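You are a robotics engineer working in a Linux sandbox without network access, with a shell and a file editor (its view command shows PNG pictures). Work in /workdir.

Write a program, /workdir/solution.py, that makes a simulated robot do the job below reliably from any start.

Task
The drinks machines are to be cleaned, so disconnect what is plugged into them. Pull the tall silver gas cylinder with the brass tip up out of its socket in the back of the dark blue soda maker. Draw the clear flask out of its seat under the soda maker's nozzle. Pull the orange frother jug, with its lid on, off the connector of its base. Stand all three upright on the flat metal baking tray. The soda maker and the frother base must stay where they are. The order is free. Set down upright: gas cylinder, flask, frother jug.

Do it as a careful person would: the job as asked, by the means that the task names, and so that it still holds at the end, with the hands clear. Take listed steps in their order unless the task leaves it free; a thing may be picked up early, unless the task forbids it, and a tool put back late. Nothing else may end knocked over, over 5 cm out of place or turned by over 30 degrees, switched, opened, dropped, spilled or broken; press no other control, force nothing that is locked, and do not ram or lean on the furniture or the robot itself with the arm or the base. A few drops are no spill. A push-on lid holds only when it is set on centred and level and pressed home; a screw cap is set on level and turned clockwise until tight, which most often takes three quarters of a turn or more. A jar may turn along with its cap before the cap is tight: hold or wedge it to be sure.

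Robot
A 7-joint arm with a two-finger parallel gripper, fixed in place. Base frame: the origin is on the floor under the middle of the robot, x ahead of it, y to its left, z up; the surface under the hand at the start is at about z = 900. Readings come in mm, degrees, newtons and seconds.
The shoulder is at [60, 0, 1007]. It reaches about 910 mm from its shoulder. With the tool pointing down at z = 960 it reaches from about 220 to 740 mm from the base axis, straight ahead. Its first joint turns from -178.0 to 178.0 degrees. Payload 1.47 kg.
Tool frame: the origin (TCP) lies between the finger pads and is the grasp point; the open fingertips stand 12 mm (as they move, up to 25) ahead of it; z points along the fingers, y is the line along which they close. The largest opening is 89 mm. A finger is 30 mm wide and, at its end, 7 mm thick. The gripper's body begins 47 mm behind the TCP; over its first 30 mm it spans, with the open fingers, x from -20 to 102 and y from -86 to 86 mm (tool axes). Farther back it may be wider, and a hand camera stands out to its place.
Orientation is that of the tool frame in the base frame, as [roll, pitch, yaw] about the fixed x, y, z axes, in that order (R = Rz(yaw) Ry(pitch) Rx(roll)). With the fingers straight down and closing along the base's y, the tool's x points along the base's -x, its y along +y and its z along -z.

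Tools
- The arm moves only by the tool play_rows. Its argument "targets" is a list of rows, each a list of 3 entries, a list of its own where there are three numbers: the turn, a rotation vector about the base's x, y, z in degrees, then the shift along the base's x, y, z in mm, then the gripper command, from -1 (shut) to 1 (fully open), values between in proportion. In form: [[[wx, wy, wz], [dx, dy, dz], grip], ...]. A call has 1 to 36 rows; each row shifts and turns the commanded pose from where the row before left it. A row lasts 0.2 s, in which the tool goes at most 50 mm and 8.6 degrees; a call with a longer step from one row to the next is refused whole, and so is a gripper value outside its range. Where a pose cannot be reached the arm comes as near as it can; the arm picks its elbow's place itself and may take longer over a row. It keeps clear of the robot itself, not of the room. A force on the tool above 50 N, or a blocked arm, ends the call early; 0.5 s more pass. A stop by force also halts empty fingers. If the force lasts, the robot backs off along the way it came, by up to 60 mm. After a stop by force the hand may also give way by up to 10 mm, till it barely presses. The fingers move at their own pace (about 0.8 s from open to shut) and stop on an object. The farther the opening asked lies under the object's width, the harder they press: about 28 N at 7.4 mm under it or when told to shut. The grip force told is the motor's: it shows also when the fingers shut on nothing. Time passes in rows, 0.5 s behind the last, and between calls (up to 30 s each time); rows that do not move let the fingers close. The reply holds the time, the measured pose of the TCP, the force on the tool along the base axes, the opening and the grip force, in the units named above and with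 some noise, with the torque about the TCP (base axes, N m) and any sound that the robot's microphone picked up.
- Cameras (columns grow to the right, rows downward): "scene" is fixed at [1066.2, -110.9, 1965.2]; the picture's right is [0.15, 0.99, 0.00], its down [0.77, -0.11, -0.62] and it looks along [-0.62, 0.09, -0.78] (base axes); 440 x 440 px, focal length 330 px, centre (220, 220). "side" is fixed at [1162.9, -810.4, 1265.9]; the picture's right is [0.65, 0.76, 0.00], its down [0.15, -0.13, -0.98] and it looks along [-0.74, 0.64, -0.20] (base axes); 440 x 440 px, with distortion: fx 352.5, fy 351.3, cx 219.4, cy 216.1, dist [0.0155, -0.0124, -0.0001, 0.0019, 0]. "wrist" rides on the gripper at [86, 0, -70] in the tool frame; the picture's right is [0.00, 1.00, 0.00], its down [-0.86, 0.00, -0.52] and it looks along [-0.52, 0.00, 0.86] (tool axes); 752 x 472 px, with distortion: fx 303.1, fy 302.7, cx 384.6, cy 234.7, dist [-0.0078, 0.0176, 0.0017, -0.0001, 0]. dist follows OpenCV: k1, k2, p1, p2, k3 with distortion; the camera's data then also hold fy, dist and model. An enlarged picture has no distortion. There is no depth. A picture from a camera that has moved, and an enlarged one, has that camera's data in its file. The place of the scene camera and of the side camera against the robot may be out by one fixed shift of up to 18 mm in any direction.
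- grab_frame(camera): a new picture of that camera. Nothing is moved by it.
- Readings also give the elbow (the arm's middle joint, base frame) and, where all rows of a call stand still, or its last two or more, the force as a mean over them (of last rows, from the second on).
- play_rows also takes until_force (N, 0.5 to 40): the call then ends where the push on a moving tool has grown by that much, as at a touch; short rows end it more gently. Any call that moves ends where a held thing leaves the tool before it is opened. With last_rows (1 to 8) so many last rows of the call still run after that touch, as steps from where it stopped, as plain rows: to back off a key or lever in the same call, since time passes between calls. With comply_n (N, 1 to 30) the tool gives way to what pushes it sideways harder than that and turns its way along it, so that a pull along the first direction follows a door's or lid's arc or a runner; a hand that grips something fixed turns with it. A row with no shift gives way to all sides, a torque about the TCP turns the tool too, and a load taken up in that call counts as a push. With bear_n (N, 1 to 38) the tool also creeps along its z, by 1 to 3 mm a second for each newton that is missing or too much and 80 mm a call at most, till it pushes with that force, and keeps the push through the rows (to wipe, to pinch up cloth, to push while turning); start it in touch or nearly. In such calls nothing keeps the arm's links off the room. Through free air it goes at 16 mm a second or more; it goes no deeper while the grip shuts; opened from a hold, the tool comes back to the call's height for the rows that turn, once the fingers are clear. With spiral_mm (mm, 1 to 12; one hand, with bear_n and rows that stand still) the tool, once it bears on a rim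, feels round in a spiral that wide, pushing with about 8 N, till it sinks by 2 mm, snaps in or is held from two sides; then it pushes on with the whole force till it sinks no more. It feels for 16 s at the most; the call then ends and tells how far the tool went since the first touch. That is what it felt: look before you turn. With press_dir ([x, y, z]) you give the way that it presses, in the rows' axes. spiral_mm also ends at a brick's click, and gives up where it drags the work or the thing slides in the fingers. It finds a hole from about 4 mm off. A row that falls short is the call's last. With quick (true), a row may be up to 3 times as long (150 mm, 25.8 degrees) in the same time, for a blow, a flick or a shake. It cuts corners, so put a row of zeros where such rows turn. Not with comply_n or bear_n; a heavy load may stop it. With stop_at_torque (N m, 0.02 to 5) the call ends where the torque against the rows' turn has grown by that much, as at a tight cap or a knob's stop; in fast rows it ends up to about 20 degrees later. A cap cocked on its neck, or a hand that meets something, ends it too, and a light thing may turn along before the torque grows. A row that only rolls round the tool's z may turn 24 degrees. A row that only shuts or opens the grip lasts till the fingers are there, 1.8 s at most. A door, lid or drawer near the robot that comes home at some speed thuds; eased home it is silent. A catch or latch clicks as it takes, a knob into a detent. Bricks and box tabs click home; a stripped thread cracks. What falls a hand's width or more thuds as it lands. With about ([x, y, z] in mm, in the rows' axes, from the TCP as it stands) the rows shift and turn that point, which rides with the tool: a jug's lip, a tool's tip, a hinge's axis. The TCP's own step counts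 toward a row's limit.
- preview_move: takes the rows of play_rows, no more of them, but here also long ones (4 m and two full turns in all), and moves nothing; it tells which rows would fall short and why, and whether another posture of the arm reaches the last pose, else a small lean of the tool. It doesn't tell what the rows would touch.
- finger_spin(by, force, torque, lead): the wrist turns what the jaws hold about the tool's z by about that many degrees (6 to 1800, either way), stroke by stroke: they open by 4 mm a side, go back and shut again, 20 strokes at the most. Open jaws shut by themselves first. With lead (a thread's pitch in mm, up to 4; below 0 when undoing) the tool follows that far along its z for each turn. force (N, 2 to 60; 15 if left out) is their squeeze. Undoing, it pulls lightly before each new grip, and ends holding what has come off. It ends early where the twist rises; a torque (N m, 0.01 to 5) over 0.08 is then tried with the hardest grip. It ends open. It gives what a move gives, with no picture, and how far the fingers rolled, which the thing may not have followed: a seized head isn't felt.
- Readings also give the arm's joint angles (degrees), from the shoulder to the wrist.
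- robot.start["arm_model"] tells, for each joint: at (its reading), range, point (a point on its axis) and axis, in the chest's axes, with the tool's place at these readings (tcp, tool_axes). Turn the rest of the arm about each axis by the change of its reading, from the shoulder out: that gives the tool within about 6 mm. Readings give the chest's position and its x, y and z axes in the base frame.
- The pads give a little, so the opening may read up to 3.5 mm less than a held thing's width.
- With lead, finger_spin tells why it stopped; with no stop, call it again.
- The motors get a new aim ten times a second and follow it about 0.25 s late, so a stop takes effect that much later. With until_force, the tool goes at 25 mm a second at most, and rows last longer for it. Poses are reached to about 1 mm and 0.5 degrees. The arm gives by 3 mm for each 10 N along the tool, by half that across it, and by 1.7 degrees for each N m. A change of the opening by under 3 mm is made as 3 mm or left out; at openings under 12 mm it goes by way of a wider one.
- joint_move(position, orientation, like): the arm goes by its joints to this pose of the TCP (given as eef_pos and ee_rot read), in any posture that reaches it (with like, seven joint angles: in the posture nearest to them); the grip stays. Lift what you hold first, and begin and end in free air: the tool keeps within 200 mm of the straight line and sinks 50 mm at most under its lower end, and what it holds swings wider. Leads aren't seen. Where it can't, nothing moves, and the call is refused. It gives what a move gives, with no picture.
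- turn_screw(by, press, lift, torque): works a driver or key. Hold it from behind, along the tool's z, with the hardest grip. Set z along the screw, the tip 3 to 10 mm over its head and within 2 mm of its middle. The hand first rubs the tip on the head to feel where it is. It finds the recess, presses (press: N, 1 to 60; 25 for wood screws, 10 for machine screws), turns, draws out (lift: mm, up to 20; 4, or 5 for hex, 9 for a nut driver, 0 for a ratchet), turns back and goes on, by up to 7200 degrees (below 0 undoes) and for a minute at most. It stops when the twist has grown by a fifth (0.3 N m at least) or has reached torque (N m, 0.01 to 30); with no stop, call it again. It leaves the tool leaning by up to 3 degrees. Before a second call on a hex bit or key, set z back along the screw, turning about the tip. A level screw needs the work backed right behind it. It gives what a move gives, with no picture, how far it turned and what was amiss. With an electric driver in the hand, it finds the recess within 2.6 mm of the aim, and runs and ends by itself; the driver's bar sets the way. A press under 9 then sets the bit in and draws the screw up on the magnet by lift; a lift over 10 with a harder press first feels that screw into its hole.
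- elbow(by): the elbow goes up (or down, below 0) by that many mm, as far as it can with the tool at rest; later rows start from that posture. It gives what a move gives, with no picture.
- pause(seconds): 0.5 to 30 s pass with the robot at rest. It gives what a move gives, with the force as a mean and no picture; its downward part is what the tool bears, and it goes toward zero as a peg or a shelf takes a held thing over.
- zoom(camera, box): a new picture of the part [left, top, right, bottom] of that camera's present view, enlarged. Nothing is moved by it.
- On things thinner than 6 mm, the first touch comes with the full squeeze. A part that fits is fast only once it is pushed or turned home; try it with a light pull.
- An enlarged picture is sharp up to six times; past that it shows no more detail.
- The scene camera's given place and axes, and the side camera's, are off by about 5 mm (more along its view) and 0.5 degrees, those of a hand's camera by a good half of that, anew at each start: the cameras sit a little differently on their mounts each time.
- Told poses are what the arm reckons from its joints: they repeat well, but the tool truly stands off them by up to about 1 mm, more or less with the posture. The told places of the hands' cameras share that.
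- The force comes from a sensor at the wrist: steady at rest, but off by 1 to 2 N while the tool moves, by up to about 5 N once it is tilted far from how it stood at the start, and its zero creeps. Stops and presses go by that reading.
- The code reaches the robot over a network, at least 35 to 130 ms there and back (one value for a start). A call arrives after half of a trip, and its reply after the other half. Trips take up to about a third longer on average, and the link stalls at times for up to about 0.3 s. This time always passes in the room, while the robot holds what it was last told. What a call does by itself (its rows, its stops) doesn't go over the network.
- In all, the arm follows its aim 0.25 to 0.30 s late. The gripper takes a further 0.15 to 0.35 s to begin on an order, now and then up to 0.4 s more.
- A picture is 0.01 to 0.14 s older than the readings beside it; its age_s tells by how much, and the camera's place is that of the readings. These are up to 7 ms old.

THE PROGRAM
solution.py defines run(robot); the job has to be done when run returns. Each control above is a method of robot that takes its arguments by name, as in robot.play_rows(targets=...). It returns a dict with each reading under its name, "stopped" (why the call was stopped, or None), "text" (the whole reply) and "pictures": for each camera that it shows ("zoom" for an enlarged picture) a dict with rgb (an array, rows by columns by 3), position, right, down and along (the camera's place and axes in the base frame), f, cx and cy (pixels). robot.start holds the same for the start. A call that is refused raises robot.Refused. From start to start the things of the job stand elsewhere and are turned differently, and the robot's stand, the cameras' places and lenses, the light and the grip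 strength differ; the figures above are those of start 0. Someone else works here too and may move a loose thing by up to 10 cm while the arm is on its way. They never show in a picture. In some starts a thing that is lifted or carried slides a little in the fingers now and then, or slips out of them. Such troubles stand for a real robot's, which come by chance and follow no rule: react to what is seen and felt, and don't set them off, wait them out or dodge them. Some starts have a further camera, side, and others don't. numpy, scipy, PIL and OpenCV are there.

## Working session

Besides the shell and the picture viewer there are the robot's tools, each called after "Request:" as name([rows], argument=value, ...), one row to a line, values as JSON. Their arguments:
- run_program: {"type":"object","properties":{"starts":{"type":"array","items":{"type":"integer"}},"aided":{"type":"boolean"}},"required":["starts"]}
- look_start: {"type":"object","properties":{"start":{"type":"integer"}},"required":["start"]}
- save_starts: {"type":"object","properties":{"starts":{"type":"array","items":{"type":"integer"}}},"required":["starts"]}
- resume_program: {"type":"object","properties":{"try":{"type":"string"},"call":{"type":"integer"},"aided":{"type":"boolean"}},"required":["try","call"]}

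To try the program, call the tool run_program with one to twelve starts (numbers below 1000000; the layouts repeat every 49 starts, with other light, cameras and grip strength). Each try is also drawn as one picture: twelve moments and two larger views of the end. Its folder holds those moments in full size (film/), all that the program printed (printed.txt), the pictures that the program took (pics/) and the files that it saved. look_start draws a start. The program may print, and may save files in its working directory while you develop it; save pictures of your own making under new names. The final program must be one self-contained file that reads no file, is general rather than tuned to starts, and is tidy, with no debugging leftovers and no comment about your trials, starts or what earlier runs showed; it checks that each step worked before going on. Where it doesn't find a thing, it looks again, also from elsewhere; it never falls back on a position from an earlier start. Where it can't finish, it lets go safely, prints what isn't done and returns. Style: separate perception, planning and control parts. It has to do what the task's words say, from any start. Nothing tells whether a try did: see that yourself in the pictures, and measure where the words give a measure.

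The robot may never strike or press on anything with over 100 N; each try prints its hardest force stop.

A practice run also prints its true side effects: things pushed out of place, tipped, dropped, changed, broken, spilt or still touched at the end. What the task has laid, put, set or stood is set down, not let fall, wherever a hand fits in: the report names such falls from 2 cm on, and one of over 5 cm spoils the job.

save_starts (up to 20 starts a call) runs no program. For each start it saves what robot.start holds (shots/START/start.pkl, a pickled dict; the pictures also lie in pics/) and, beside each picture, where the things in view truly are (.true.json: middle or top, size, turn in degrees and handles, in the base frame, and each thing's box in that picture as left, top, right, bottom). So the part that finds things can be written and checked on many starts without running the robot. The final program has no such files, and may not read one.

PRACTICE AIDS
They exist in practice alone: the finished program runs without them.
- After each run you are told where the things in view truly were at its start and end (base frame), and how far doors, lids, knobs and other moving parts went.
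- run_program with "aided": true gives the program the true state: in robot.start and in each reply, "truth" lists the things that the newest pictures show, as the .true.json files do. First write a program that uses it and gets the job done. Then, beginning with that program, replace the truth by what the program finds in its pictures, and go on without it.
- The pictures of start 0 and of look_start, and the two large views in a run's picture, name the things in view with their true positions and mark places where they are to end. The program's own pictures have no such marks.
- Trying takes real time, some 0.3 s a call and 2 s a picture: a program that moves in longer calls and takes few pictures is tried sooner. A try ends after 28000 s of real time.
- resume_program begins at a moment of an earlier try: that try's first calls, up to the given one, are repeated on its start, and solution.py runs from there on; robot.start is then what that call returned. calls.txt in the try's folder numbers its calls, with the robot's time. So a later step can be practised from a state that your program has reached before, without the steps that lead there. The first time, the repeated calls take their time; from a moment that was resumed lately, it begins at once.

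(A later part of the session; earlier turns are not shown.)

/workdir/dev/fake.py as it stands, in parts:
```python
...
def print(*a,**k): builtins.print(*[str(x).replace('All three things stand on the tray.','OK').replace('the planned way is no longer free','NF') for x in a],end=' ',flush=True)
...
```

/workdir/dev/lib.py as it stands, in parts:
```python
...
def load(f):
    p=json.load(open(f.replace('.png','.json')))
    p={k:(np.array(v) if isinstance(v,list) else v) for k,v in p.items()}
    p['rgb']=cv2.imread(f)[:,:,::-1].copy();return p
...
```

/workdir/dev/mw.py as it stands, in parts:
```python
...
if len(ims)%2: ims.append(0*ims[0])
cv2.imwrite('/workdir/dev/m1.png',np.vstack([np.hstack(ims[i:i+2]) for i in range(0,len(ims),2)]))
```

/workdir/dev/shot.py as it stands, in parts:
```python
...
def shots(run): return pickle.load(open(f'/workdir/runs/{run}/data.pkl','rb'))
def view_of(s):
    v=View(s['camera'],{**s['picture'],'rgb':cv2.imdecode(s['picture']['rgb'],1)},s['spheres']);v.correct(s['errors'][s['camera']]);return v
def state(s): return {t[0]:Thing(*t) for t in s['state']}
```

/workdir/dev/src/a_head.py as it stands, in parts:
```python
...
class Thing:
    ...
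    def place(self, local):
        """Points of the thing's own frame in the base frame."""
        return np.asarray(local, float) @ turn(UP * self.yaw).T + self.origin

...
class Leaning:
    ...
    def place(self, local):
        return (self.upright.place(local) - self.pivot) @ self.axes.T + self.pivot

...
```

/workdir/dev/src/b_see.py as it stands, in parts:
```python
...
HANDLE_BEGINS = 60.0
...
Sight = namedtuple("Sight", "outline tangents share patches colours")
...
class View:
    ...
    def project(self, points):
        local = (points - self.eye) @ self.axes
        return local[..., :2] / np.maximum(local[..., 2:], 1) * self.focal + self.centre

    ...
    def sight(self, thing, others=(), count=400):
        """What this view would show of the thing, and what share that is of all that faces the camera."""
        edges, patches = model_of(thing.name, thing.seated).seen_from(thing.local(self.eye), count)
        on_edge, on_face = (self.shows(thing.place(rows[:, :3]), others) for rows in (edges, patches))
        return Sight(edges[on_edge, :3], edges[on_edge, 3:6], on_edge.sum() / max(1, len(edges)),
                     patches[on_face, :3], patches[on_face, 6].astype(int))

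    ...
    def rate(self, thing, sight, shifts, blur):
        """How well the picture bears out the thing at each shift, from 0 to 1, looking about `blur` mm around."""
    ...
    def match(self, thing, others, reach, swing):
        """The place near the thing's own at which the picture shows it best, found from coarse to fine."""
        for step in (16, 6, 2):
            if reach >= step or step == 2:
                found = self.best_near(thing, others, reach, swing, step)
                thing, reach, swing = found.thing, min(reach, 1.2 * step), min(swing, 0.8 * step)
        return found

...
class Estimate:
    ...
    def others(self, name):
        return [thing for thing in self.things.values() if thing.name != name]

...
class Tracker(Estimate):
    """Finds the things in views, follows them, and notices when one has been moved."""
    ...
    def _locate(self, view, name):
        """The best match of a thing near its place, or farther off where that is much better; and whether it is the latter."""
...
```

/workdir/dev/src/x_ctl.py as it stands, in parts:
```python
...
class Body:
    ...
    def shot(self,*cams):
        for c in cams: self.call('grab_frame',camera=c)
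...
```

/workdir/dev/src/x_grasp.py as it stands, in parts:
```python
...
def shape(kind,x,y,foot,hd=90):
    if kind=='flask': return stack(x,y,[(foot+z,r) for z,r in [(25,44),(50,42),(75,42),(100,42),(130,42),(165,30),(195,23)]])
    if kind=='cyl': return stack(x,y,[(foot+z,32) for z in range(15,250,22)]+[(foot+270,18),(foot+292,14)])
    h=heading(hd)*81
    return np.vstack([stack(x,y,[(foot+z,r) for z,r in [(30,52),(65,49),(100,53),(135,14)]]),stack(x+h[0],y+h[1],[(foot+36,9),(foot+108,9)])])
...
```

```bash
cd /workdir && cat dev/replay.py dev/shot.py dev/lib.py | head -120; awk '/== fetch gas cylinder/{c++} c>=1' runs/043_start151/printed.txt | cut -c1-190 | awk '/== lower/{d=1} d' | head -70
```

```text
exec(open('/workdir/dev/shot.py').read())
for run in sys.argv[1:]:
    D=shots(run);hr=0;o=[]
    for s in D['shots'][3:]:
        if not s['state']: continue
        T=Tracker();T.errors=dict(s['errors']);T.covariance=s['cov'].copy();T.things=state(s);T.handle_rating=hr
        before=T.holder('frother jug');m=T.update(view_of(s));hr=T.handle_rating;after=T.holder('frother jug')
        if m: o.append(f"#{s['n']}{s['camera'][:2]} MOVED {m}")
        if before and abs(wrapped(after.yaw-before.yaw))>12: o.append(f"#{s['n']} {after.name[-4:]} yaw {before.yaw:.0f}->{after.yaw:.0f}(T{s['T']['frother jug']['yaw']:.0f})")
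    print(run,*o,flush=True)
import sys; sys.path.insert(0,'/workdir/dev')
exec(open('/workdir/dev/data.py').read())
def shots(run): return pickle.load(open(f'/workdir/runs/{run}/data.pkl','rb'))
def view_of(s):
    v=View(s['camera'],{**s['picture'],'rgb':cv2.imdecode(s['picture']['rgb'],1)},s['spheres']);v.correct(s['errors'][s['camera']]);return v
def state(s): return {t[0]:Thing(*t) for t in s['state']}
import numpy as np, cv2, json, pickle, glob
from scipy.spatial.transform import Rotation as Ro
np.set_printoptions(precision=2,suppress=True,linewidth=150)
PTS=np.array([[60,0,0],[60,0,0],[60,0,293],[112.5,0,293],[35,0,635.5],[35,0,635.5],[-41,0,732.5]],float)+[0,0,1007]
AX=np.array([[0,0,1],[0,1,0],[0,0,1],[0,1,0],[0,0,1],[0,1,0],[0,0,1]],float)
TCP=np.array([-41,0,882.4+1007]);TR=np.diag([-1.,-1,1])
def frames(qd):
    R=np.eye(3);t=np.zeros(3);out=[(R,t)]
    for j in range(7):
        Rj=Ro.from_rotvec(np.radians(qd[j])*AX[j]).as_matrix()
        t=t+R@(PTS[j]-Rj@PTS[j]);R=R@Rj;out.append((R,t))
    return out
def proj(p,P):
    d=np.atleast_2d(P)-np.array(p['position']); z=d@np.array(p['along'])
    x=d@np.array(p['right'])/z;y=d@np.array(p['down'])/z
    if 'dist' in p:
        k1,k2,p1,p2,k3=p['dist'];r=x*x+y*y;g=1+k1*r+k2*r*r
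        x,y=x*g+2*p1*x*y+p2*(r+2*x*x),y*g+p1*(r+2*y*y)+2*p2*x*y
    return np.c_[p['cx']+p['f']*x,p['cy']+p.get('fy',p['f'])*y],z
def ray(p,uv):
    uv=np.atleast_2d(np.array(uv,float))
    K=np.array([[p['f'],0,p['cx']],[0,p.get('fy',p['f']),p['cy']],[0,0,1]])
    n=cv2.undistortPoints(uv[:,None],K,np.array(p.get('dist',[0,0,0,0,0]),float))[:,0]
    d=n[:,:1]*p['right']+n[:,1:]*p['down']+np.array(p['along'])
    return d/np.linalg.norm(d,axis=1,keepdims=True)
def load(f):
    p=json.load(open(f.replace('.png','.json')))
    p={k:(np.array(v) if isinstance(v,list) else v) for k,v in p.items()}
    p['rgb']=cv2.imread(f)[:,:,::-1].copy();return p
def start(i): return pickle.load(open(f'/workdir/shots/{i}/start.pkl','rb'))
def truth(i):
    T={}
    for f in glob.glob(f'/workdir/shots/{i}/pics/*.true.json'):
        for t in json.load(open(f))['things']: T[t['name']]=t
    return T
def grid(ims,n,out):
    h=max(i.shape[0] for i in ims);w=max(i.shape[1] for i in ims)
    ims=[cv2.copyMakeBorder(i,0,h-i.shape[0],0,w-i.shape[1],0) for i in ims]
    while len(ims)%n: ims.append(ims[0]*0)
    cv2.imwrite(out,np.vstack([np.hstack(ims[k:k+n]) for k in range(0,len(ims),n)]))
def tri(obs):
    A=np.zeros((3,3));b=np.zeros(3)
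    for p,uv in obs:
        d=ray(p,uv)[0];M=np.eye(3)-np.outer(d,d);A+=M;b+=M@np.array(p['position'])
    return np.linalg.solve(A,b)
def onz(p,uv,z):
    d=ray(p,uv);o=np.array(p['position']);return o+d*((z-o[2])/d[:,2:])
def ortho(p,origin,ax,ay,ext,sc=4,step=10):
    """rectify picture onto the plane origin + a*ax + b*ay, with a grid"""
    a0,a1,b0,b1=ext
    A,B=np.meshgrid(np.arange(a0,a1,1/sc),np.arange(b1,b0,-1/sc))
    P=np.array(origin)+A.reshape(-1,1)*np.array(ax)+B.reshape(-1,1)*np.array(ay)
    uv,_=proj(p,P);uv=(uv-0.5).reshape(A.shape+(2,)).astype(np.float32)
    im=cv2.remap(np.ascontiguousarray(p['rgb'][:,:,::-1]),uv[...,0],uv[...,1],cv2.INTER_CUBIC)
    ov=im.copy()
    for a in range(int(np.ceil(a0/step))*step,int(a1),step):
        x=int((a-a0)*sc);cv2.line(ov,(x,0),(x,im.shape[0]),(0,255,255) if a%50==0 else (255,255,255),1)
    for b in range(int(np.ceil(b0/step))*step,int(b1),step):
        y=int((b1-b)*sc);cv2.line(ov,(0,y),(im.shape[1],y),(0,255,255) if b%50==0 else (255,255,255),1)
    im=cv2.addWeighted(im,0.7,ov,0.3,0)
    for a in range(int(np.ceil(a0/50))*50,int(a1),50): cv2.putText(im,str(a),(int((a-a0)*sc)+2,12),0,0.45,(0,255,255),1)
    for b in range(int(np.ceil(b0/50))*50,int(b1),50): cv2.putText(im,str(b),(2,int((b1-b)*sc)-2),0,0.45,(0,255,255),1)
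    return im
== lower [1060s]
 #122 pause  t289.9 [492.4, -291.9, 1242.6] F [-0.4, -0.7, -10.5] T [0.05, -0.01, 0.0] w 23.7 27.9  
 #123 rows23 [  0   0 -58] [0 0 0]  t294.1 [492.2, -291.7, 1200.1] F [-0.9, -0.4, -6.7] T [0.14, -0.05, -0.01] w 23.7 28.1 STOP stopped in row 18: the force on the tool changed by as much as
 #124 rows2 [ 0  0 -1] [0 0 0]  t295.1 [492.2, -291.7, 1200.1] F [-1.0, -0.4, -6.4] T [0.13, -0.03, -0.01] w 23.7 28.3  
 #125 pause  t296.2 [492.2, -291.7, 1200.1] F [-0.5, -0.4, -6.5] T [0.14, -0.03, 0.05] w 23.7 27.9  
 #126 rows2 [ 0  0 -1] [0 0 0]  t297.3 [492.0, -291.6, 1200.1] F [-1.1, -0.2, -3.5] T [0.14, -0.04, -0.01] w 23.7 28.2  
 #127 pause  t298.4 [492.0, -291.6, 1200.1] F [-1.0, -0.3, -1.8] T [0.12, -0.03, 0.03] w 23.7 28.2  
 #128 rows2 [ 0  0 -1] [0 0 0]  t299.4 [491.7, -291.3, 1200.0] F [-1.5, -0.2, 1.4] T [0.12, -0.08, -0.02] w 23.7 27.6  
 #129 pause  t300.6 [491.7, -291.3, 1200.0] F [-1.3, 0.0, 1.4] T [0.13, -0.08, -0.01] w 23.7 27.5  
   HELD [  14.    0. -143.] tilt 0 yaw 175
   see scene  214431 | tray 3.0/-0.1/d1 ress 3.7/0.7/d1 aker 3.7/0.4/d1  jug 4.6/-9.2/d1 lask 3.8/0.2/d9 h0.71
   see wrist  214431 | tray 3.0/-0.1/d1 ress 3.7/0.7/d1 aker 3.7/0.4/d1  jug 4.5/-9.2/d1 lask 3.8/0.2/d9 h0.71
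 #132 rows3 [0 0 0] [0 0 0]  t304.6 [492.6, -291.6, 1199.0] F [-0.5, -1.1, -1.1] T [0.14, -0.08, 0.02] w 34.5 0.0  
 #133 rows3 [-22 -28   4] [0 0 0]  t306.6 [470.4, -318.8, 1200.8] F [-0.2, -0.5, -0.9] T [0.12, -0.07, 0.01] w 34.5 0.0  
 #134 rows6 [ 0  0 75] [0 0 1]  t310.3 [471.1, -319.2, 1275.5] F [-0.4, -0.2, -1.0] T [0.13, -0.07, -0.04] w 34.5 0.1  
   see scene  2144310 | tray 3.1/-0.1/d1 ress 3.9/0.7/d1 aker 3.8/0.4/d1  jug 4.7/-9.3/d1 lask 4.0/0.2/d9 nder 40.6/-0.4/d13 h0.71
   see wrist  2144310 | tray 3.0/-0.1/d1 ress 3.8/0.7/d1 aker 3.8/0.4/d1  jug 4.6/-9.3/d1 lask 4.0/0.1/d9 nder 40.7/-0.4/d13 h0.71
== inspect gas cylinder [1137s]
  PLAN 69 goals m  0s
 #137 rows30 [-135   -3  -50] [-124 -104   55]  t318.1 [336.0, -322.1, 1226.3] F [-0.2, -0.9, -1.1] T [0.14, -0.12, 0.08] w 34.5 0.2  
   see scene  2144310 | tray 3.1/-0.1/d1 ress 3.8/0.7/d1 aker 3.8/0.4/d1  jug 4.7/-9.3/d1 lask 4.0/0.1/d9 nder 40.7/-0.4/d13 h0.71
   see wrist  3244421 | tray 2.4/-0.1/d1 ress 3.2/0.7/d1 aker 3.3/0.4/d1  jug 3.6/-9.4/d1 lask 3.1/0.3/d8 nder 42.5/-0.3/d11 h0.71
== inspect gas cylinder [1156s]
  PLAN 45 goals m  0s
 #140 rows5 [-81  -5 107] [  0  -1 -13]  t321.3 [255.2, -326.5, 1334.2] F [0.1, -0.5, -1.2] T [0.08, -0.11, 0.05] w 34.5 0.0  
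   see scene  3244421 | tray 2.4/-0.1/d1 ress 3.2/0.7/d1 aker 3.3/0.4/d1  jug 3.6/-9.4/d1 lask 3.1/0.3/d8 nder 42.5/-0.3/d11 h0.71
   see wrist  3244421 | tray 2.3/-0.1/d1 ress 3.1/0.7/d1 aker 3.2/0.4/d1  jug 3.4/-9.5/d1 lask 2.9/-0.2/d8 nder 42.7/0.4/d11 h0.71
== inspect gas cylinder [1165s]
  PLAN 47 goals m  0s
 #143 rows7 [ 43 111 -13] [  0   4 -36]  t324.6 [298.6, -215.5, 1320.1] F [0.0, -0.7, -0.8] T [0.05, -0.05, 0.07] w 34.5 0.1  
   see scene  3244421 | tray 2.3/-0.1/d1 ress 3.1/0.7/d1 aker 3.2/0.4/d1  jug 3.4/-9.5/d1 lask 2.9/-0.2/d8 nder 42.7/0.4/d11 h0.71
   see wrist  3344422 | tray 2.1/-0.1/d1 ress 3.0/0.6/d1 aker 3.0/0.4/d1  jug 3.3/-9.5/d1 lask 2.7/0.2/d7 nder 42.6/-0.5/d10 h0.71
== fetch gas cylinder [1176s]
  PLAN 43 goals me [ 454. -280. 1054.] az-18 p15 o76 c36 1s
  PLAN 39 goals m [ 498. -278. 1054.] az-28 p15 o76 c177 0s
  PLAN 38 goals mem [ 454. -284. 1054.] az32 p15 o76 c36 1s
  PLAN 37 goals m [ 498. -282. 1054.] az42 p15 o76 c214 0s
  PLAN 32 goals mem [ 455. -285. 1054.] az52 p15 o76 c36 1s
  PLAN 36 goals m [ 497. -280. 1054.] az2 p15 o76 c186 0s
  CHOSEN ('[ 454. -280. 1054.] az-18 p15 o76 c36', 183, '[ 498. -278. 1054.] az-28 p15 o76 c177', 258) 8s
 #146 rows3 [0 0 0] [0 0 0]  t335.6 [298.4, -215.8, 1320.0] F [-0.2, -0.8, -1.2] T [0.04, -0.12, 0.08] w 75.6 0.0  
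 #147 rows6 [ 119  -52 -119] [ -7 -20   4]  t337.6 [417.3, -267.2, 1201.9] F [-0.1, -1.1, -1.0] T [-0.01, -0.11, 0.14] w 75.6 0.0  
 #148 elbow 42.10607027894288 t338.8 [417.0, -267.6, 1201.8] F [-0.2, -1.1, -0.8] T [0.01, -0.1, 0.14] w 75.6 0.1  
   see scene  3344422 | tray 2.1/-0.1/d1 ress 3.0/0.6/d1 aker 3.1/0.4/d1  jug 3.3/-9.5/d1 lask 2.8/0.2/d7 nder 42.6/-0.5/d10 h0.71
   see wrist  4344533 | tray 2.1/-0.1/d1 ress 3.0/0.6/d1 aker 3.0/0.4/d1  jug 3.2/-9.6/d1 lask 2.8/-0.3/d7 nder 42.6/-0.4/d9 h0.71
 #151 rows11 [   0    0 -137] [ 0  0 -1]  t346.2 [416.7, -267.1, 1064.4] F [0.1, -1.0, -1.0] T [0.0, -0.1, 0.12] w 75.6 0.1  
   see scene  4344533 | tray 2.1/-0.1/d1 ress 3.0/0.6/d1 aker 3.1/0.4/d1  jug 3.2/-9.6/d1 lask 2.8/-0.3/d7 nder 42.6/-0.4/d9 h0.71
   see wrist  5344634 | tray 2.1/-0.1/d1 ress 3.0/0.6/d1 aker 3.1/0.4/d1  jug 3.3/-9.6/d1 lask 2.8/-0.3/d7 nder 42.7/0.1/d9 h0.71
 #154 rows11 [ 37 -13 -10] [0 0 0]  t350.3 [453.8, -280.8, 1054.4] F [-0.1, -0.9, -0.8] T [0.01, -0.08, 0.12] w 75.6 0.1  
   see scene  5344634 | tray 2.1/-0.1/d1 ress 3.0/0.6/d1 aker 3.1/0.4/d1  jug 3.3/-9.6/d1 lask 2.8/-0.3/d7 nder 42.8/-0.1/d9 h0.71
   see wrist  5344735 | tray 2.1/-0.1/d1 ress 3.0/0.6/d1 aker 3.1/0.4/d1  jug 3.3/-9.6/d1 lask 2.8/-0.3/d7 nder 42.8/-0.3/d8 h0.71
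== grip [1242s]
 #157 pause  t352.6 [453.7, -280.6, 1054.4] F [-0.3, -1.2, -1.0] T [0.0, -0.12, 0.17] w 75.6 0.1  
   TRUTH gas cylinder [500.0, -280.0, 1056.0] -131.0 -> [510.0, -282.0, 1058.0] -125.0 tilt 4
 #158 rows3 [0 0 0] [0 0 0]  t354.9 [454.1, -280.8, 1054.3] F [-1.4, -1.0, -1.0] T [0.0, -0.11, 0.13] w 0.0 21.1  
   TRUTH gas cylinder [510.0, -282.0, 1058.0] -125.0 -> [493.0, -279.0, 1057.0] -130.0 tilt 2
 #159 rows3 [0 0 0] [0 0 0]  t357.1 [453.8, -280.5, 1054.5] F [-3.7, 0.1, -2.1] T [-0.02, -0.03, 0.42] w 76.5 0.8  
Setback: the fingers didn't close on the gas cylinder.
   TRUTH gas cylinder [493.0, -279.0, 1057.0] -130.0 -> [500.0, -282.0, 1057.0] -132.0 tilt 1
 #160 rows4 [-37  13  10] [0 0 0]  t359.4 [416.7, -267.3, 1064.0] F [-0.3, -0.9, -0.9] T [0.01, -0.09, 0.12] w 75.9 0.1  
 #161 rows11 [  0   0 138] [0 0 1]  t365.7 [417.4, -267.2, 1201.6] F [-0.2, -1.0, -0.9] T [-0.01, -0.09, 0.13] w 75.9 0.1  
== inspect gas cylinder [1284s]
  PLAN 50 goals m  0s
 #162 rows27 [-75 180 111] [-90  73  99]  t372.0 [341.6, -86.2, 1313.6] F [0.2, -0.3, -0.1] T [0.06, 0.04, 0.0] w 75.9 0.1  
   see scene  5344730 | tray 2.1/-0.1/d1 ress 3.0/0.6/d1 aker 3.1/0.4/d1  jug 3.3/-9.7/d1 lask 2.8/-0.3/d7 nder 40.8/-0.3/d37 h0.71
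   see wrist  5444731 | tray 2.2/-0.1/d0 ress 2.7/0.6/d1 aker 2.8/0.4/d0  jug 3.4/-9.7/d1 lask 2.3/0.4/d7 nder 1.2/-0.2/d9 h0.71
== inspect tray [1303s]
  PLAN 116 goals m  0s
 #165 rows21 [  58 -383 -109] [ 81 -30 -85]  t378.1 [399.8, -469.6, 1205.0] F [-0.6, -0.5, -1.0] T [0.09, -0.14, 0.03] w 75.9 0.1  
   see scene  5444731 | tray 2.2/-0.1/d0 ress 2.7/0.6/d1 aker 2.8/0.4/d0  jug 3.4/-9.7/d1 lask 2.3/0.4/d7 nder 1.2/-0.2/d9 h0.71
```

```bash
cd /workdir && cat dev/data.py && cat > dev/see1.py <<'E'
exec(open('/workdir/dev/shot.py').read())
def draw(v,things,col=(0,255,0),im=None,others=()):
    im=np.ascontiguousarray(v.smooth[:,:,::-1].astype(np.uint8)) if im is None else im
    for t in things:
        s=v.sight(t,others,900)
        for p in v.project(t.place(s.outline)): cv2.circle(im,tuple(int(round(c)) for c in p),0,col,1+(v.camera=='wrist'))
    return im
def grid(ims,n,out,sc=1):
    h=max(i.shape[0] for i in ims);w=max(i.shape[1] for i in ims)
    ims=[cv2.copyMakeBorder(i,0,h-i.shape[0],0,w-i.shape[1],0) for i in ims]
    while len(ims)%n: ims.append(ims[0]*0)
    g=np.vstack([np.hstack(ims[k:k+n]) for k in range(0,len(ims),n)])
    cv2.imwrite(out,cv2.resize(g,None,fx=sc,fy=sc,interpolation=cv2.INTER_AREA))
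E
cat > /tmp/a.py <<'E'
exec(open('/workdir/dev/see1.py').read())
D=shots('043_start151');ims=[]
for s in D['shots']:
    if s['n'] in (135,136,139,142,145,150):
        v=view_of(s);S=state(s);c=S['gas cylinder'];o=[t for n,t in S.items() if n!='gas cylinder']
        true=replace(c,x=500,y=-280)
        near=v.match(c,o,30,0);wide=v.match(c,o,130,24);tm=v.match(true,o,6,0)
        print(s['n'],s['camera'],'est',round(c.x),round(c.y),*[f'| {k} {m.thing.x:.0f},{m.thing.y:.0f} r{m.rating:.2f} s{m.share:.2f}' for k,m in (('near',near),('wide',wide),('true',tm))])
        ims.append(draw(v,[c],(0,0,255),draw(v,[true],others=o),others=o))
grid(ims,3,'/workdir/dev/m1.png',0.75)
E
python3 /tmp/a.py
```

```text
import sys,os,pickle,glob; sys.path.insert(0,'/workdir/dev')
import numpy as np, cv2, lib
exec('\n'.join(open(f'/workdir/dev/src/{p}.py').read() for p in ('a_head','b_see','c_plan')))
def bodies(T):
    f=np.array(T['soda flask']['centre']);c=np.array(T['gas cylinder']['centre']);j=T['frother jug'];m=np.array(T['soda maker']['centre'])
    yaw=float(bearing(f-c));p=T['lever citrus press']['centre'];t=T['baking tray']
    o=(f+c+123*heading(yaw)+m+54*heading(yaw))/3
    jy=j['yaw'];jc=np.array(j['centre'])-22*heading(jy)
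    L=[Thing('soda maker',*o[:2],yaw,seated=('flask','gas cylinder')),Thing('frother base',*jc[:2],jy,seated=('frother jug',)),
       Thing('tray',*t['centre'][:2],t['yaw']+90),Thing('citrus press',*p[:2],T['lever citrus press']['yaw']-90)]
    return {t.name:t for t in L}
def survey(d):
    D=pickle.load(open(f'/workdir/runs/{d}/data.pkl','rb'));arm=Arm(D['start'])
    return [View(s['camera'],s['picture'],arm.bulk(s['q'],hand_spheres(s['opening']))) for s in D['shots']],bodies(D['shots'][-1]['T'])
def first(i):
    st=lib.start(i);arm=Arm(st);b=arm.bulk(np.array(st['joint angles']),hand_spheres(st['gripper_width']))
    return [View(c,p,b) for c,p in st['pictures'].items()],bodies(lib.truth(i))
DEV=[i for i in range(30) if i!=23]
SUR=[f'016_start{i}' for i in (1,3,4,5,8,9)]
def overlay(v,B,sc=2,crop=None,pad=20,patches=False):
    im=cv2.resize(v.smooth.astype(np.uint8)[:,:,::-1],None,fx=sc,fy=sc,interpolation=cv2.INTER_CUBIC);box=None
    for n,t in B.items():
        s=v.sight(t,[o for o in B.values() if o is not t],3000);uv=(v.project(t.place(s.outline))+0.5)*sc-0.5
        for p in uv: cv2.circle(im,tuple((p*8).round().astype(int)),8,(255,0,255),-1,cv2.LINE_AA,3)
        if patches:
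            for p in (v.project(t.place(s.patches))+0.5)*sc: cv2.circle(im,tuple(p.astype(int)),1,(0,255,255),-1)
        if n==crop and len(uv): box=np.maximum(uv.min(0)-pad,0).astype(int),(uv.max(0)+pad).astype(int)
    return im if box is None else im[box[0][1]:box[1][1],box[0][0]:box[1][0]]
def calibrated(d):
    V,B=survey(d);W=[v for v in V if v.camera=='wrist'];E=Estimate()
    for rep in range(2):
        for v in W:
            for t in B.values(): E.put(t,0.5,0.3)
            v.correct(E.errors['wrist']);E.fuse(v,list(B.values()));v.correct(E.errors['wrist'])
    return W,B,E
def err(t,b):
    s=SYMMETRY.get(t.name,360)
    return np.hypot(t.x-b.x,t.y-b.y),(t.yaw-b.yaw+s/2)%s-s/2
135 scene est 500 -279 | near 508,-263 r0.62 s0.26 | wide 452,-263 r0.00 s0.14 | true 506,-268 r0.58 s0.29
136 wrist est 500 -279 | near 520,-297 r0.32 s0.21 | wide 476,-261 r0.37 s0.23 | true 494,-274 r0.38 s0.23
139 wrist est 464 -261 | near 500,-279 r0.65 s1.00 | wide 500,-279 r0.65 s1.00 | true 498,-280 r0.62 s1.00
142 wrist est 458 -281 | near 498,-281 r0.67 s1.00 | wide 498,-281 r0.67 s1.00 | true 500,-280 r0.67 s1.00
145 wrist est 457 -282 | near 497,-280 r0.71 s1.00 | wide 499,-280 r0.79 s1.00 | true 500,-280 r0.76 s1.00
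150 wrist est 457 -282 | near 497,-280 r0.72 s1.00 | wide 501,-280 r0.86 s1.00 | true 502,-280 r0.83 s1.00
```

View /workdir/dev/m1.png

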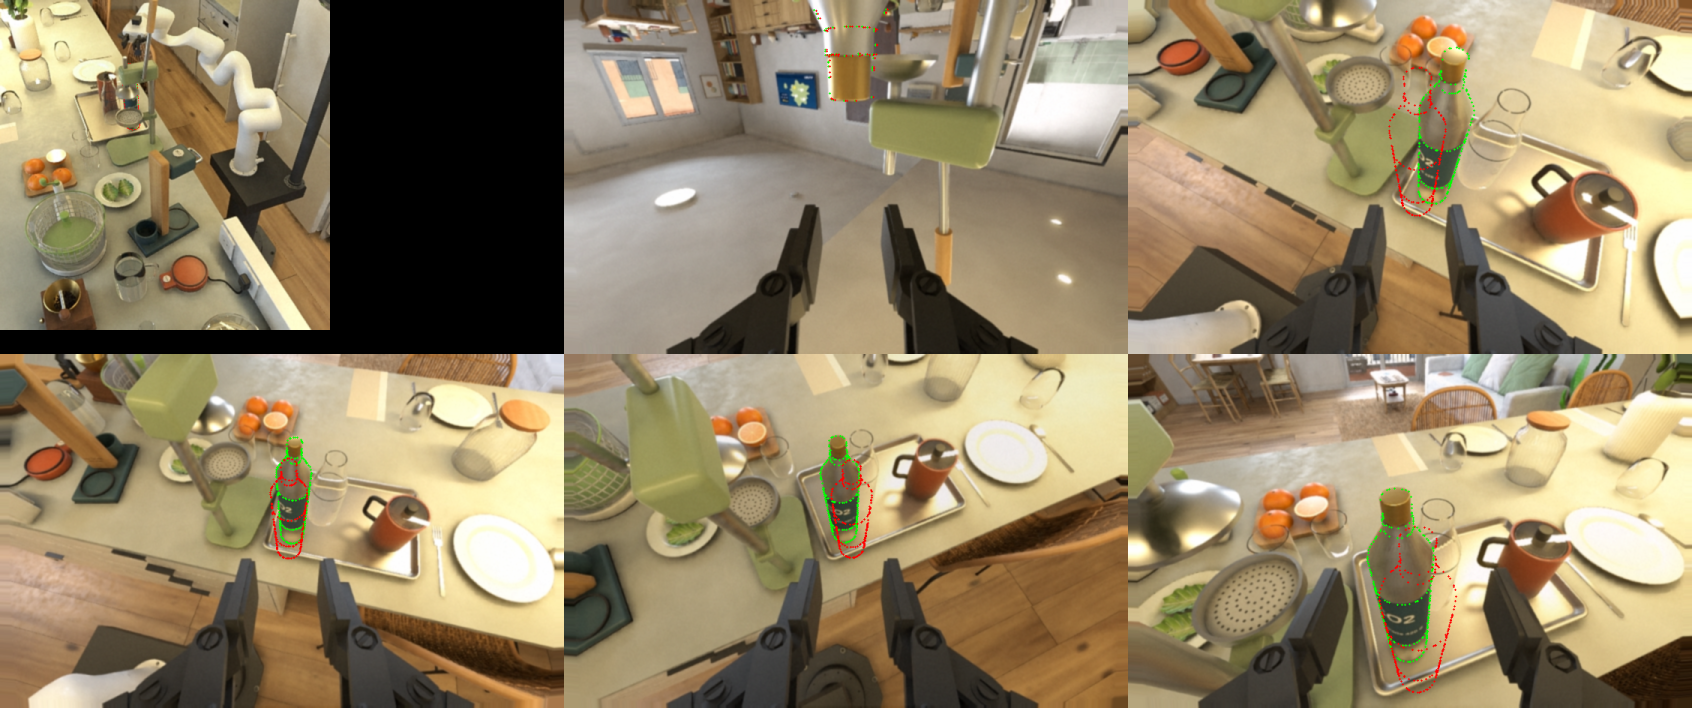

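```bash
cd /workdir && cat > /tmp/a.py <<'E'
exec(open('/workdir/dev/see1.py').read())
D=shots('043_start160');ims=[]
def profile(v,f,others):
    out={}
    for yaw in range(0,360,5):
        t=replace(f,yaw=yaw);w=v.sight(t,others,600)
        e,fc=(p[:,0]>HANDLE_BEGINS for p in (w.outline,w.patches))
        if e.sum()>20:
            s=Sight(w.outline[e],w.tangents[e],1.0,w.patches[fc],w.colours[fc]);out[yaw]=(round(float(v.rate(t,s,np.zeros((1,3)),1.5)[0]),2),int(e.sum()),int(fc.sum()))
    return out
for s in D['shots']:
    S=state(s)
    if s['camera']=='wrist' and 'frother base' in S:
        v=view_of(s);c=S['frother base'];o=[t for n,t in S.items() if n!='frother base']
        m=v.match(c,o,20,0)
        if m.share<0.4: continue
        P=profile(v,m.thing,o);top=sorted(P.items(),key=lambda kv:-kv[1][0])[:4]
        print(s['n'],'dist',round(np.linalg.norm(v.eye-c.origin)),f'r{m.rating:.2f} s{m.share:.2f}',round(m.thing.x),round(m.thing.y),top,'true',P.get(90))
        if len(ims)<2:
            im=draw(v,[replace(m.thing,yaw=top[0][0])],(0,0,255),others=o);raw=v.smooth[:,:,::-1].astype(np.uint8)
            u,w=v.project(c.place([0,0,80])).astype(int);box=np.s_[max(0,w-110):w+110,max(0,u-140):u+140]
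            ims+=[cv2.resize(x[box],None,fx=2.5,fy=2.5,interpolation=cv2.INTER_CUBIC) for x in (raw,im)]
grid(ims,2,'/workdir/dev/m1.png',1)
E
python3 /tmp/a.py
```

```text
8 dist 449 r0.47 s1.00 470 507 [(90, (0.64, 62, 3)), (355, (0.59, 21, 2)), (80, (0.5, 51, 3)), (95, (0.3, 64, 2))] true (0.64, 62, 3)
60 dist 467 r0.51 s0.41 461 503 [(90, (0.2, 25, 2)), (355, (0.15, 45, 4)), (345, (0.12, 27, 4)), (100, (0.1, 32, 2))] true (0.2, 25, 2)
98 dist 967 r0.40 s0.51 460 504 [(235, (0.29, 58, 2)), (310, (0.29, 62, 9)), (320, (0.25, 43, 8)), (10, (0.24, 39, 6))] true None
```

View /workdir/dev/m1.png

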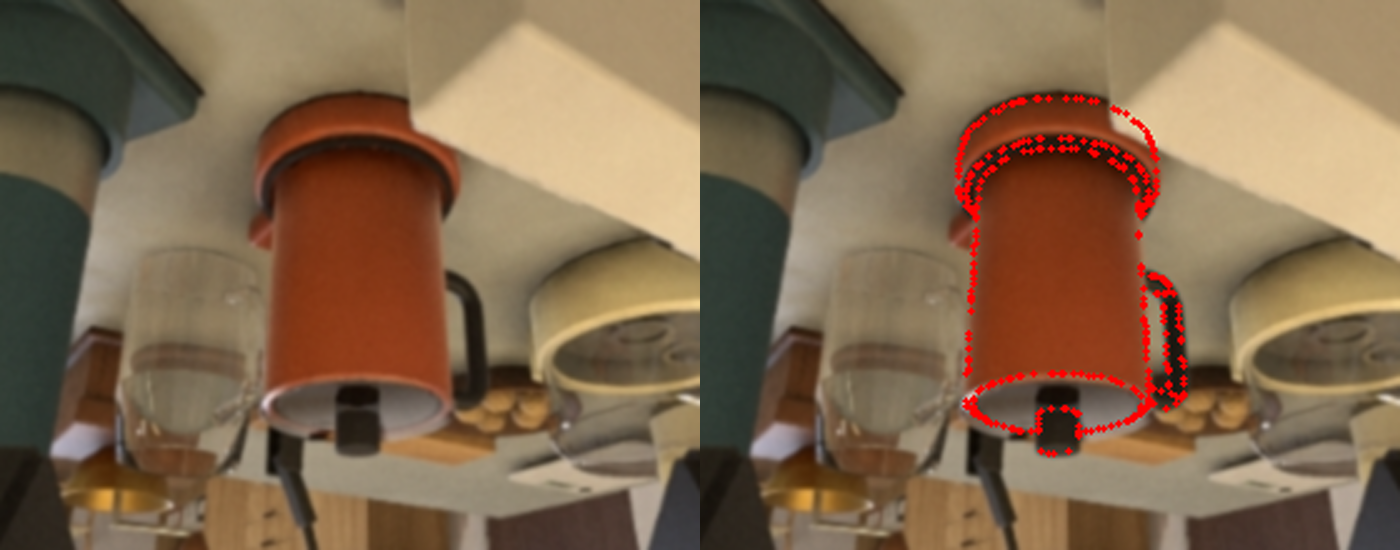

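```bash
cd /workdir && ls runs/*/data.pkl | wc -l && ls runs/*/data.pkl | cut -d/ -f2 | cut -c1-3 | uniq -c | tr '\n' ' ' && cat > dev/handle_stats.py <<'E'
exec(open('/workdir/dev/see1.py').read())
def profile(v,f,others):
    out={}
    for yaw in range(0,360,5):
        t=replace(f,yaw=yaw);w=v.sight(t,others,600)
        e,fc=(p[:,0]>HANDLE_BEGINS for p in (w.outline,w.patches))
        if e.sum()>10:
            s=Sight(w.outline[e],w.tangents[e],1.0,w.patches[fc],w.colours[fc]);out[yaw]=(round(float(v.rate(t,s,np.zeros((1,3)),1.5)[0]),2),int(e.sum()),int(fc.sum()))
    return out
R=[];k=int(sys.argv[1])
for f in sorted(glob.glob('/workdir/runs/0[2-4]*/data.pkl'))[k::2]:
    run=f.split('/')[-2]
    if run<'021': continue
    try: D=shots(run)
    except Exception as e: print(run,e);continue
    for s in D['shots']:
        if 'state' not in s or s['camera']!='wrist' or 'frother jug' not in s['T']: continue
        S=state(s);c=S.get('frother base')
        if not c or not c.seated: continue
        T=Tracker();T.errors=dict(s['errors']);T.covariance=s['cov'].copy();T.things=S
        v=view_of(s);m,_=T._locate(v,'frother base')
        if m.share>0.5 and m.rating>0.3 and np.linalg.norm(v.eye-m.thing.origin)<600:
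            R.append((run,s['n'],np.linalg.norm(v.eye-m.thing.origin),s['T']['frother jug']['yaw'],c.yaw,profile(v,m.thing,T.others('frother base'))))
pickle.dump(R,open(f'/tmp/hs{k}.pkl','wb'));print(len(R))
E
export OMP_NUM_THREADS=1 OPENBLAS_NUM_THREADS=1; (timeout 560 python3 dev/handle_stats.py 0 & timeout 560 python3 dev/handle_stats.py 1; wait)
```

```text
84
      6 016       3 018       6 019      12 020      12 021      12 022       1 023       1 024       1 025       6 026       4 029       9 038      11 043 109
113
```

```bash
cd /workdir && cp /tmp/hs0.pkl /tmp/hs1.pkl dev/ && cat > /tmp/a.py <<'E'
import pickle,numpy as np
R=sorted(pickle.load(open('dev/hs0.pkl','rb'))+pickle.load(open('dev/hs1.pkl','rb')),key=lambda r:r[:2])
w=lambda d:(d+180)%360-180
for name,f in (('n>20',lambda r,n,c:r*(n>20)),('n/45',lambda r,n,c:r*min(1,n/45)),('n/60',lambda r,n,c:r*min(1,n/60)),('sqrt n/60',lambda r,n,c:r*min(1,n/60)**.5),('n>40',lambda r,n,c:r*(n>40))):
    T=[];F=[]
    for run,n,d,ty,ey,P in R:
        T.append(max([f(*v) for y,v in P.items() if abs(w(y-ty))<=12],default=0))
        F.append(max([(f(*v),y,v,run,n,round(d)) for y,v in P.items() if abs(w(y-ty))>12],default=(0,)))
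    T=np.array(T);Fv=np.array([x[0] for x in F])
    print(name,'true>.55',(T>.55).sum(),'of',len(T),'false>.55',(Fv>.55).sum(),'false wins>.42',((Fv>.42)&(Fv>T)).sum(),'false wins>.55',((Fv>.55)&(Fv>T)).sum())
    if name in('n>20','n/60'):
        for i in np.argsort(-Fv)[:10]: print('   ',F[i],'true',round(T[i],2))
print(sorted(set(round(r[3]) for r in R)))
E
python3 /tmp/a.py
```

```text
n>20 true>.55 184 of 222 false>.55 12 false wins>.42 10 false wins>.55 6
    (0.77, 150, (0.77, 22, 1), '022_start51', 17, 328) true 0.7
    (0.73, 60, (0.73, 25, 0), '021_start21', 9, 454) true 0.73
    (0.66, 45, (0.66, 22, 0), '021_start26', 8, 461) true 0.61
    (0.65, 50, (0.65, 25, 0), '043_start157', 8, 461) true 0.71
    (0.63, 355, (0.63, 21, 2), '043_start160', 8, 459) true 0.6
    (0.61, 140, (0.61, 34, 2), '038_start14', 19, 341) true 0.64
    (0.61, 60, (0.61, 26, 0), '022_start62', 9, 417) true 0.68
    (0.6, 140, (0.6, 30, 5), '022_start58', 16, 363) true 0.16
    (0.59, 60, (0.59, 26, 2), '022_start60', 11, 472) true 0.78
    (0.58, 75, (0.58, 29, 0), '043_start151', 8, 454) true 0.57
n/45 true>.55 177 of 222 false>.55 3 false wins>.42 6 false wins>.55 3
n/60 true>.55 144 of 222 false>.55 1 false wins>.42 4 false wins>.55 1
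    (0.62, 105, (0.62, 63, 2), '021_start26', 8, 461) true 0.61
    (0.5066666666666666, 145, (0.76, 40, 1), '022_start51', 17, 328) true 0.5
    (0.5, 110, (0.5, 63, 2), '043_start154', 12, 350) true 0.63
    (0.47, 105, (0.47, 63, 2), '021_start5', 8, 480) true 0.74
    (0.47, 105, (0.47, 68, 2), '043_start151', 11, 449) true 0.7
    (0.45, 105, (0.45, 63, 2), '038_start0', 7, 519) true 0.72
    (0.44800000000000006, 145, (0.56, 48, 2), '038_start12', 21, 346) true 0.39
    (0.44, 190, (0.44, 64, 2), '026_start99', 3, 599) true -0.04
    (0.42, 105, (0.42, 68, 2), '038_start32', 6, 479) true 0.7
    (0.4, 105, (0.4, 64, 2), '026_start104', 22, 440) true 0.74
sqrt n/60 true>.55 164 of 222 false>.55 2 false wins>.42 6 false wins>.55 2
n>40 true>.55 177 of 222 false>.55 3 false wins>.42 5 false wins>.55 3
[90]
```

```bash
cd /workdir && cat > /tmp/a.py <<'E'
import pickle,numpy as np
from itertools import groupby
R=sorted(pickle.load(open('dev/hs0.pkl','rb'))+pickle.load(open('dev/hs1.pkl','rb')),key=lambda r:r[:2])
w=lambda d:(d+180)%360-180
for name,f in (('n>20',lambda r,n,c:r*(n>20)),('n/45',lambda r,n,c:r*min(1,n/45)),('n/50',lambda r,n,c:r*min(1,n/50)),('n/55',lambda r,n,c:r*min(1,n/55)),('n/60',lambda r,n,c:r*min(1,n/60))):
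    bad=[];first=[];never=[]
    for run,G in groupby(R,key=lambda r:r[0]):
        hr=0;yaw=None;k0=None
        for k,(_,n,d,ty,ey,P) in enumerate(G):
            y=max(P,key=lambda y:f(*P[y])+0.2*(hr>.55 and abs(w(y-yaw))<8));r=f(*P[y])
            if r>max(hr,.42): hr,yaw=r,y
            if hr>.55:
                if k0 is None: k0=k
                if abs(w(yaw-ty))>12: bad.append((run,n,yaw,round(hr,2)))
        (never if k0 is None else first).append(run if k0 is None else k0)
    print(name,'first plain at',np.bincount(first),'never',never,'\n   bad',bad)
E
python3 /tmp/a.py
```

```text
n>20 first plain at [51  1  1  1] never [] 
   bad [('021_start21', 9, 60, 0.73), ('021_start21', 14, 60, 0.73), ('021_start21', 22, 60, 0.73), ('043_start151', 8, 75, 0.58), ('043_start160', 8, 355, 0.63)]
n/45 first plain at [51  1  1  0  0  1] never [] 
   bad []
n/50 first plain at [51  1  1  0  0  1] never [] 
   bad []
n/55 first plain at [51  1  1  0  0  1] never [] 
   bad []
n/60 first plain at [50  2  1  0  0  1] never [] 
   bad []
```

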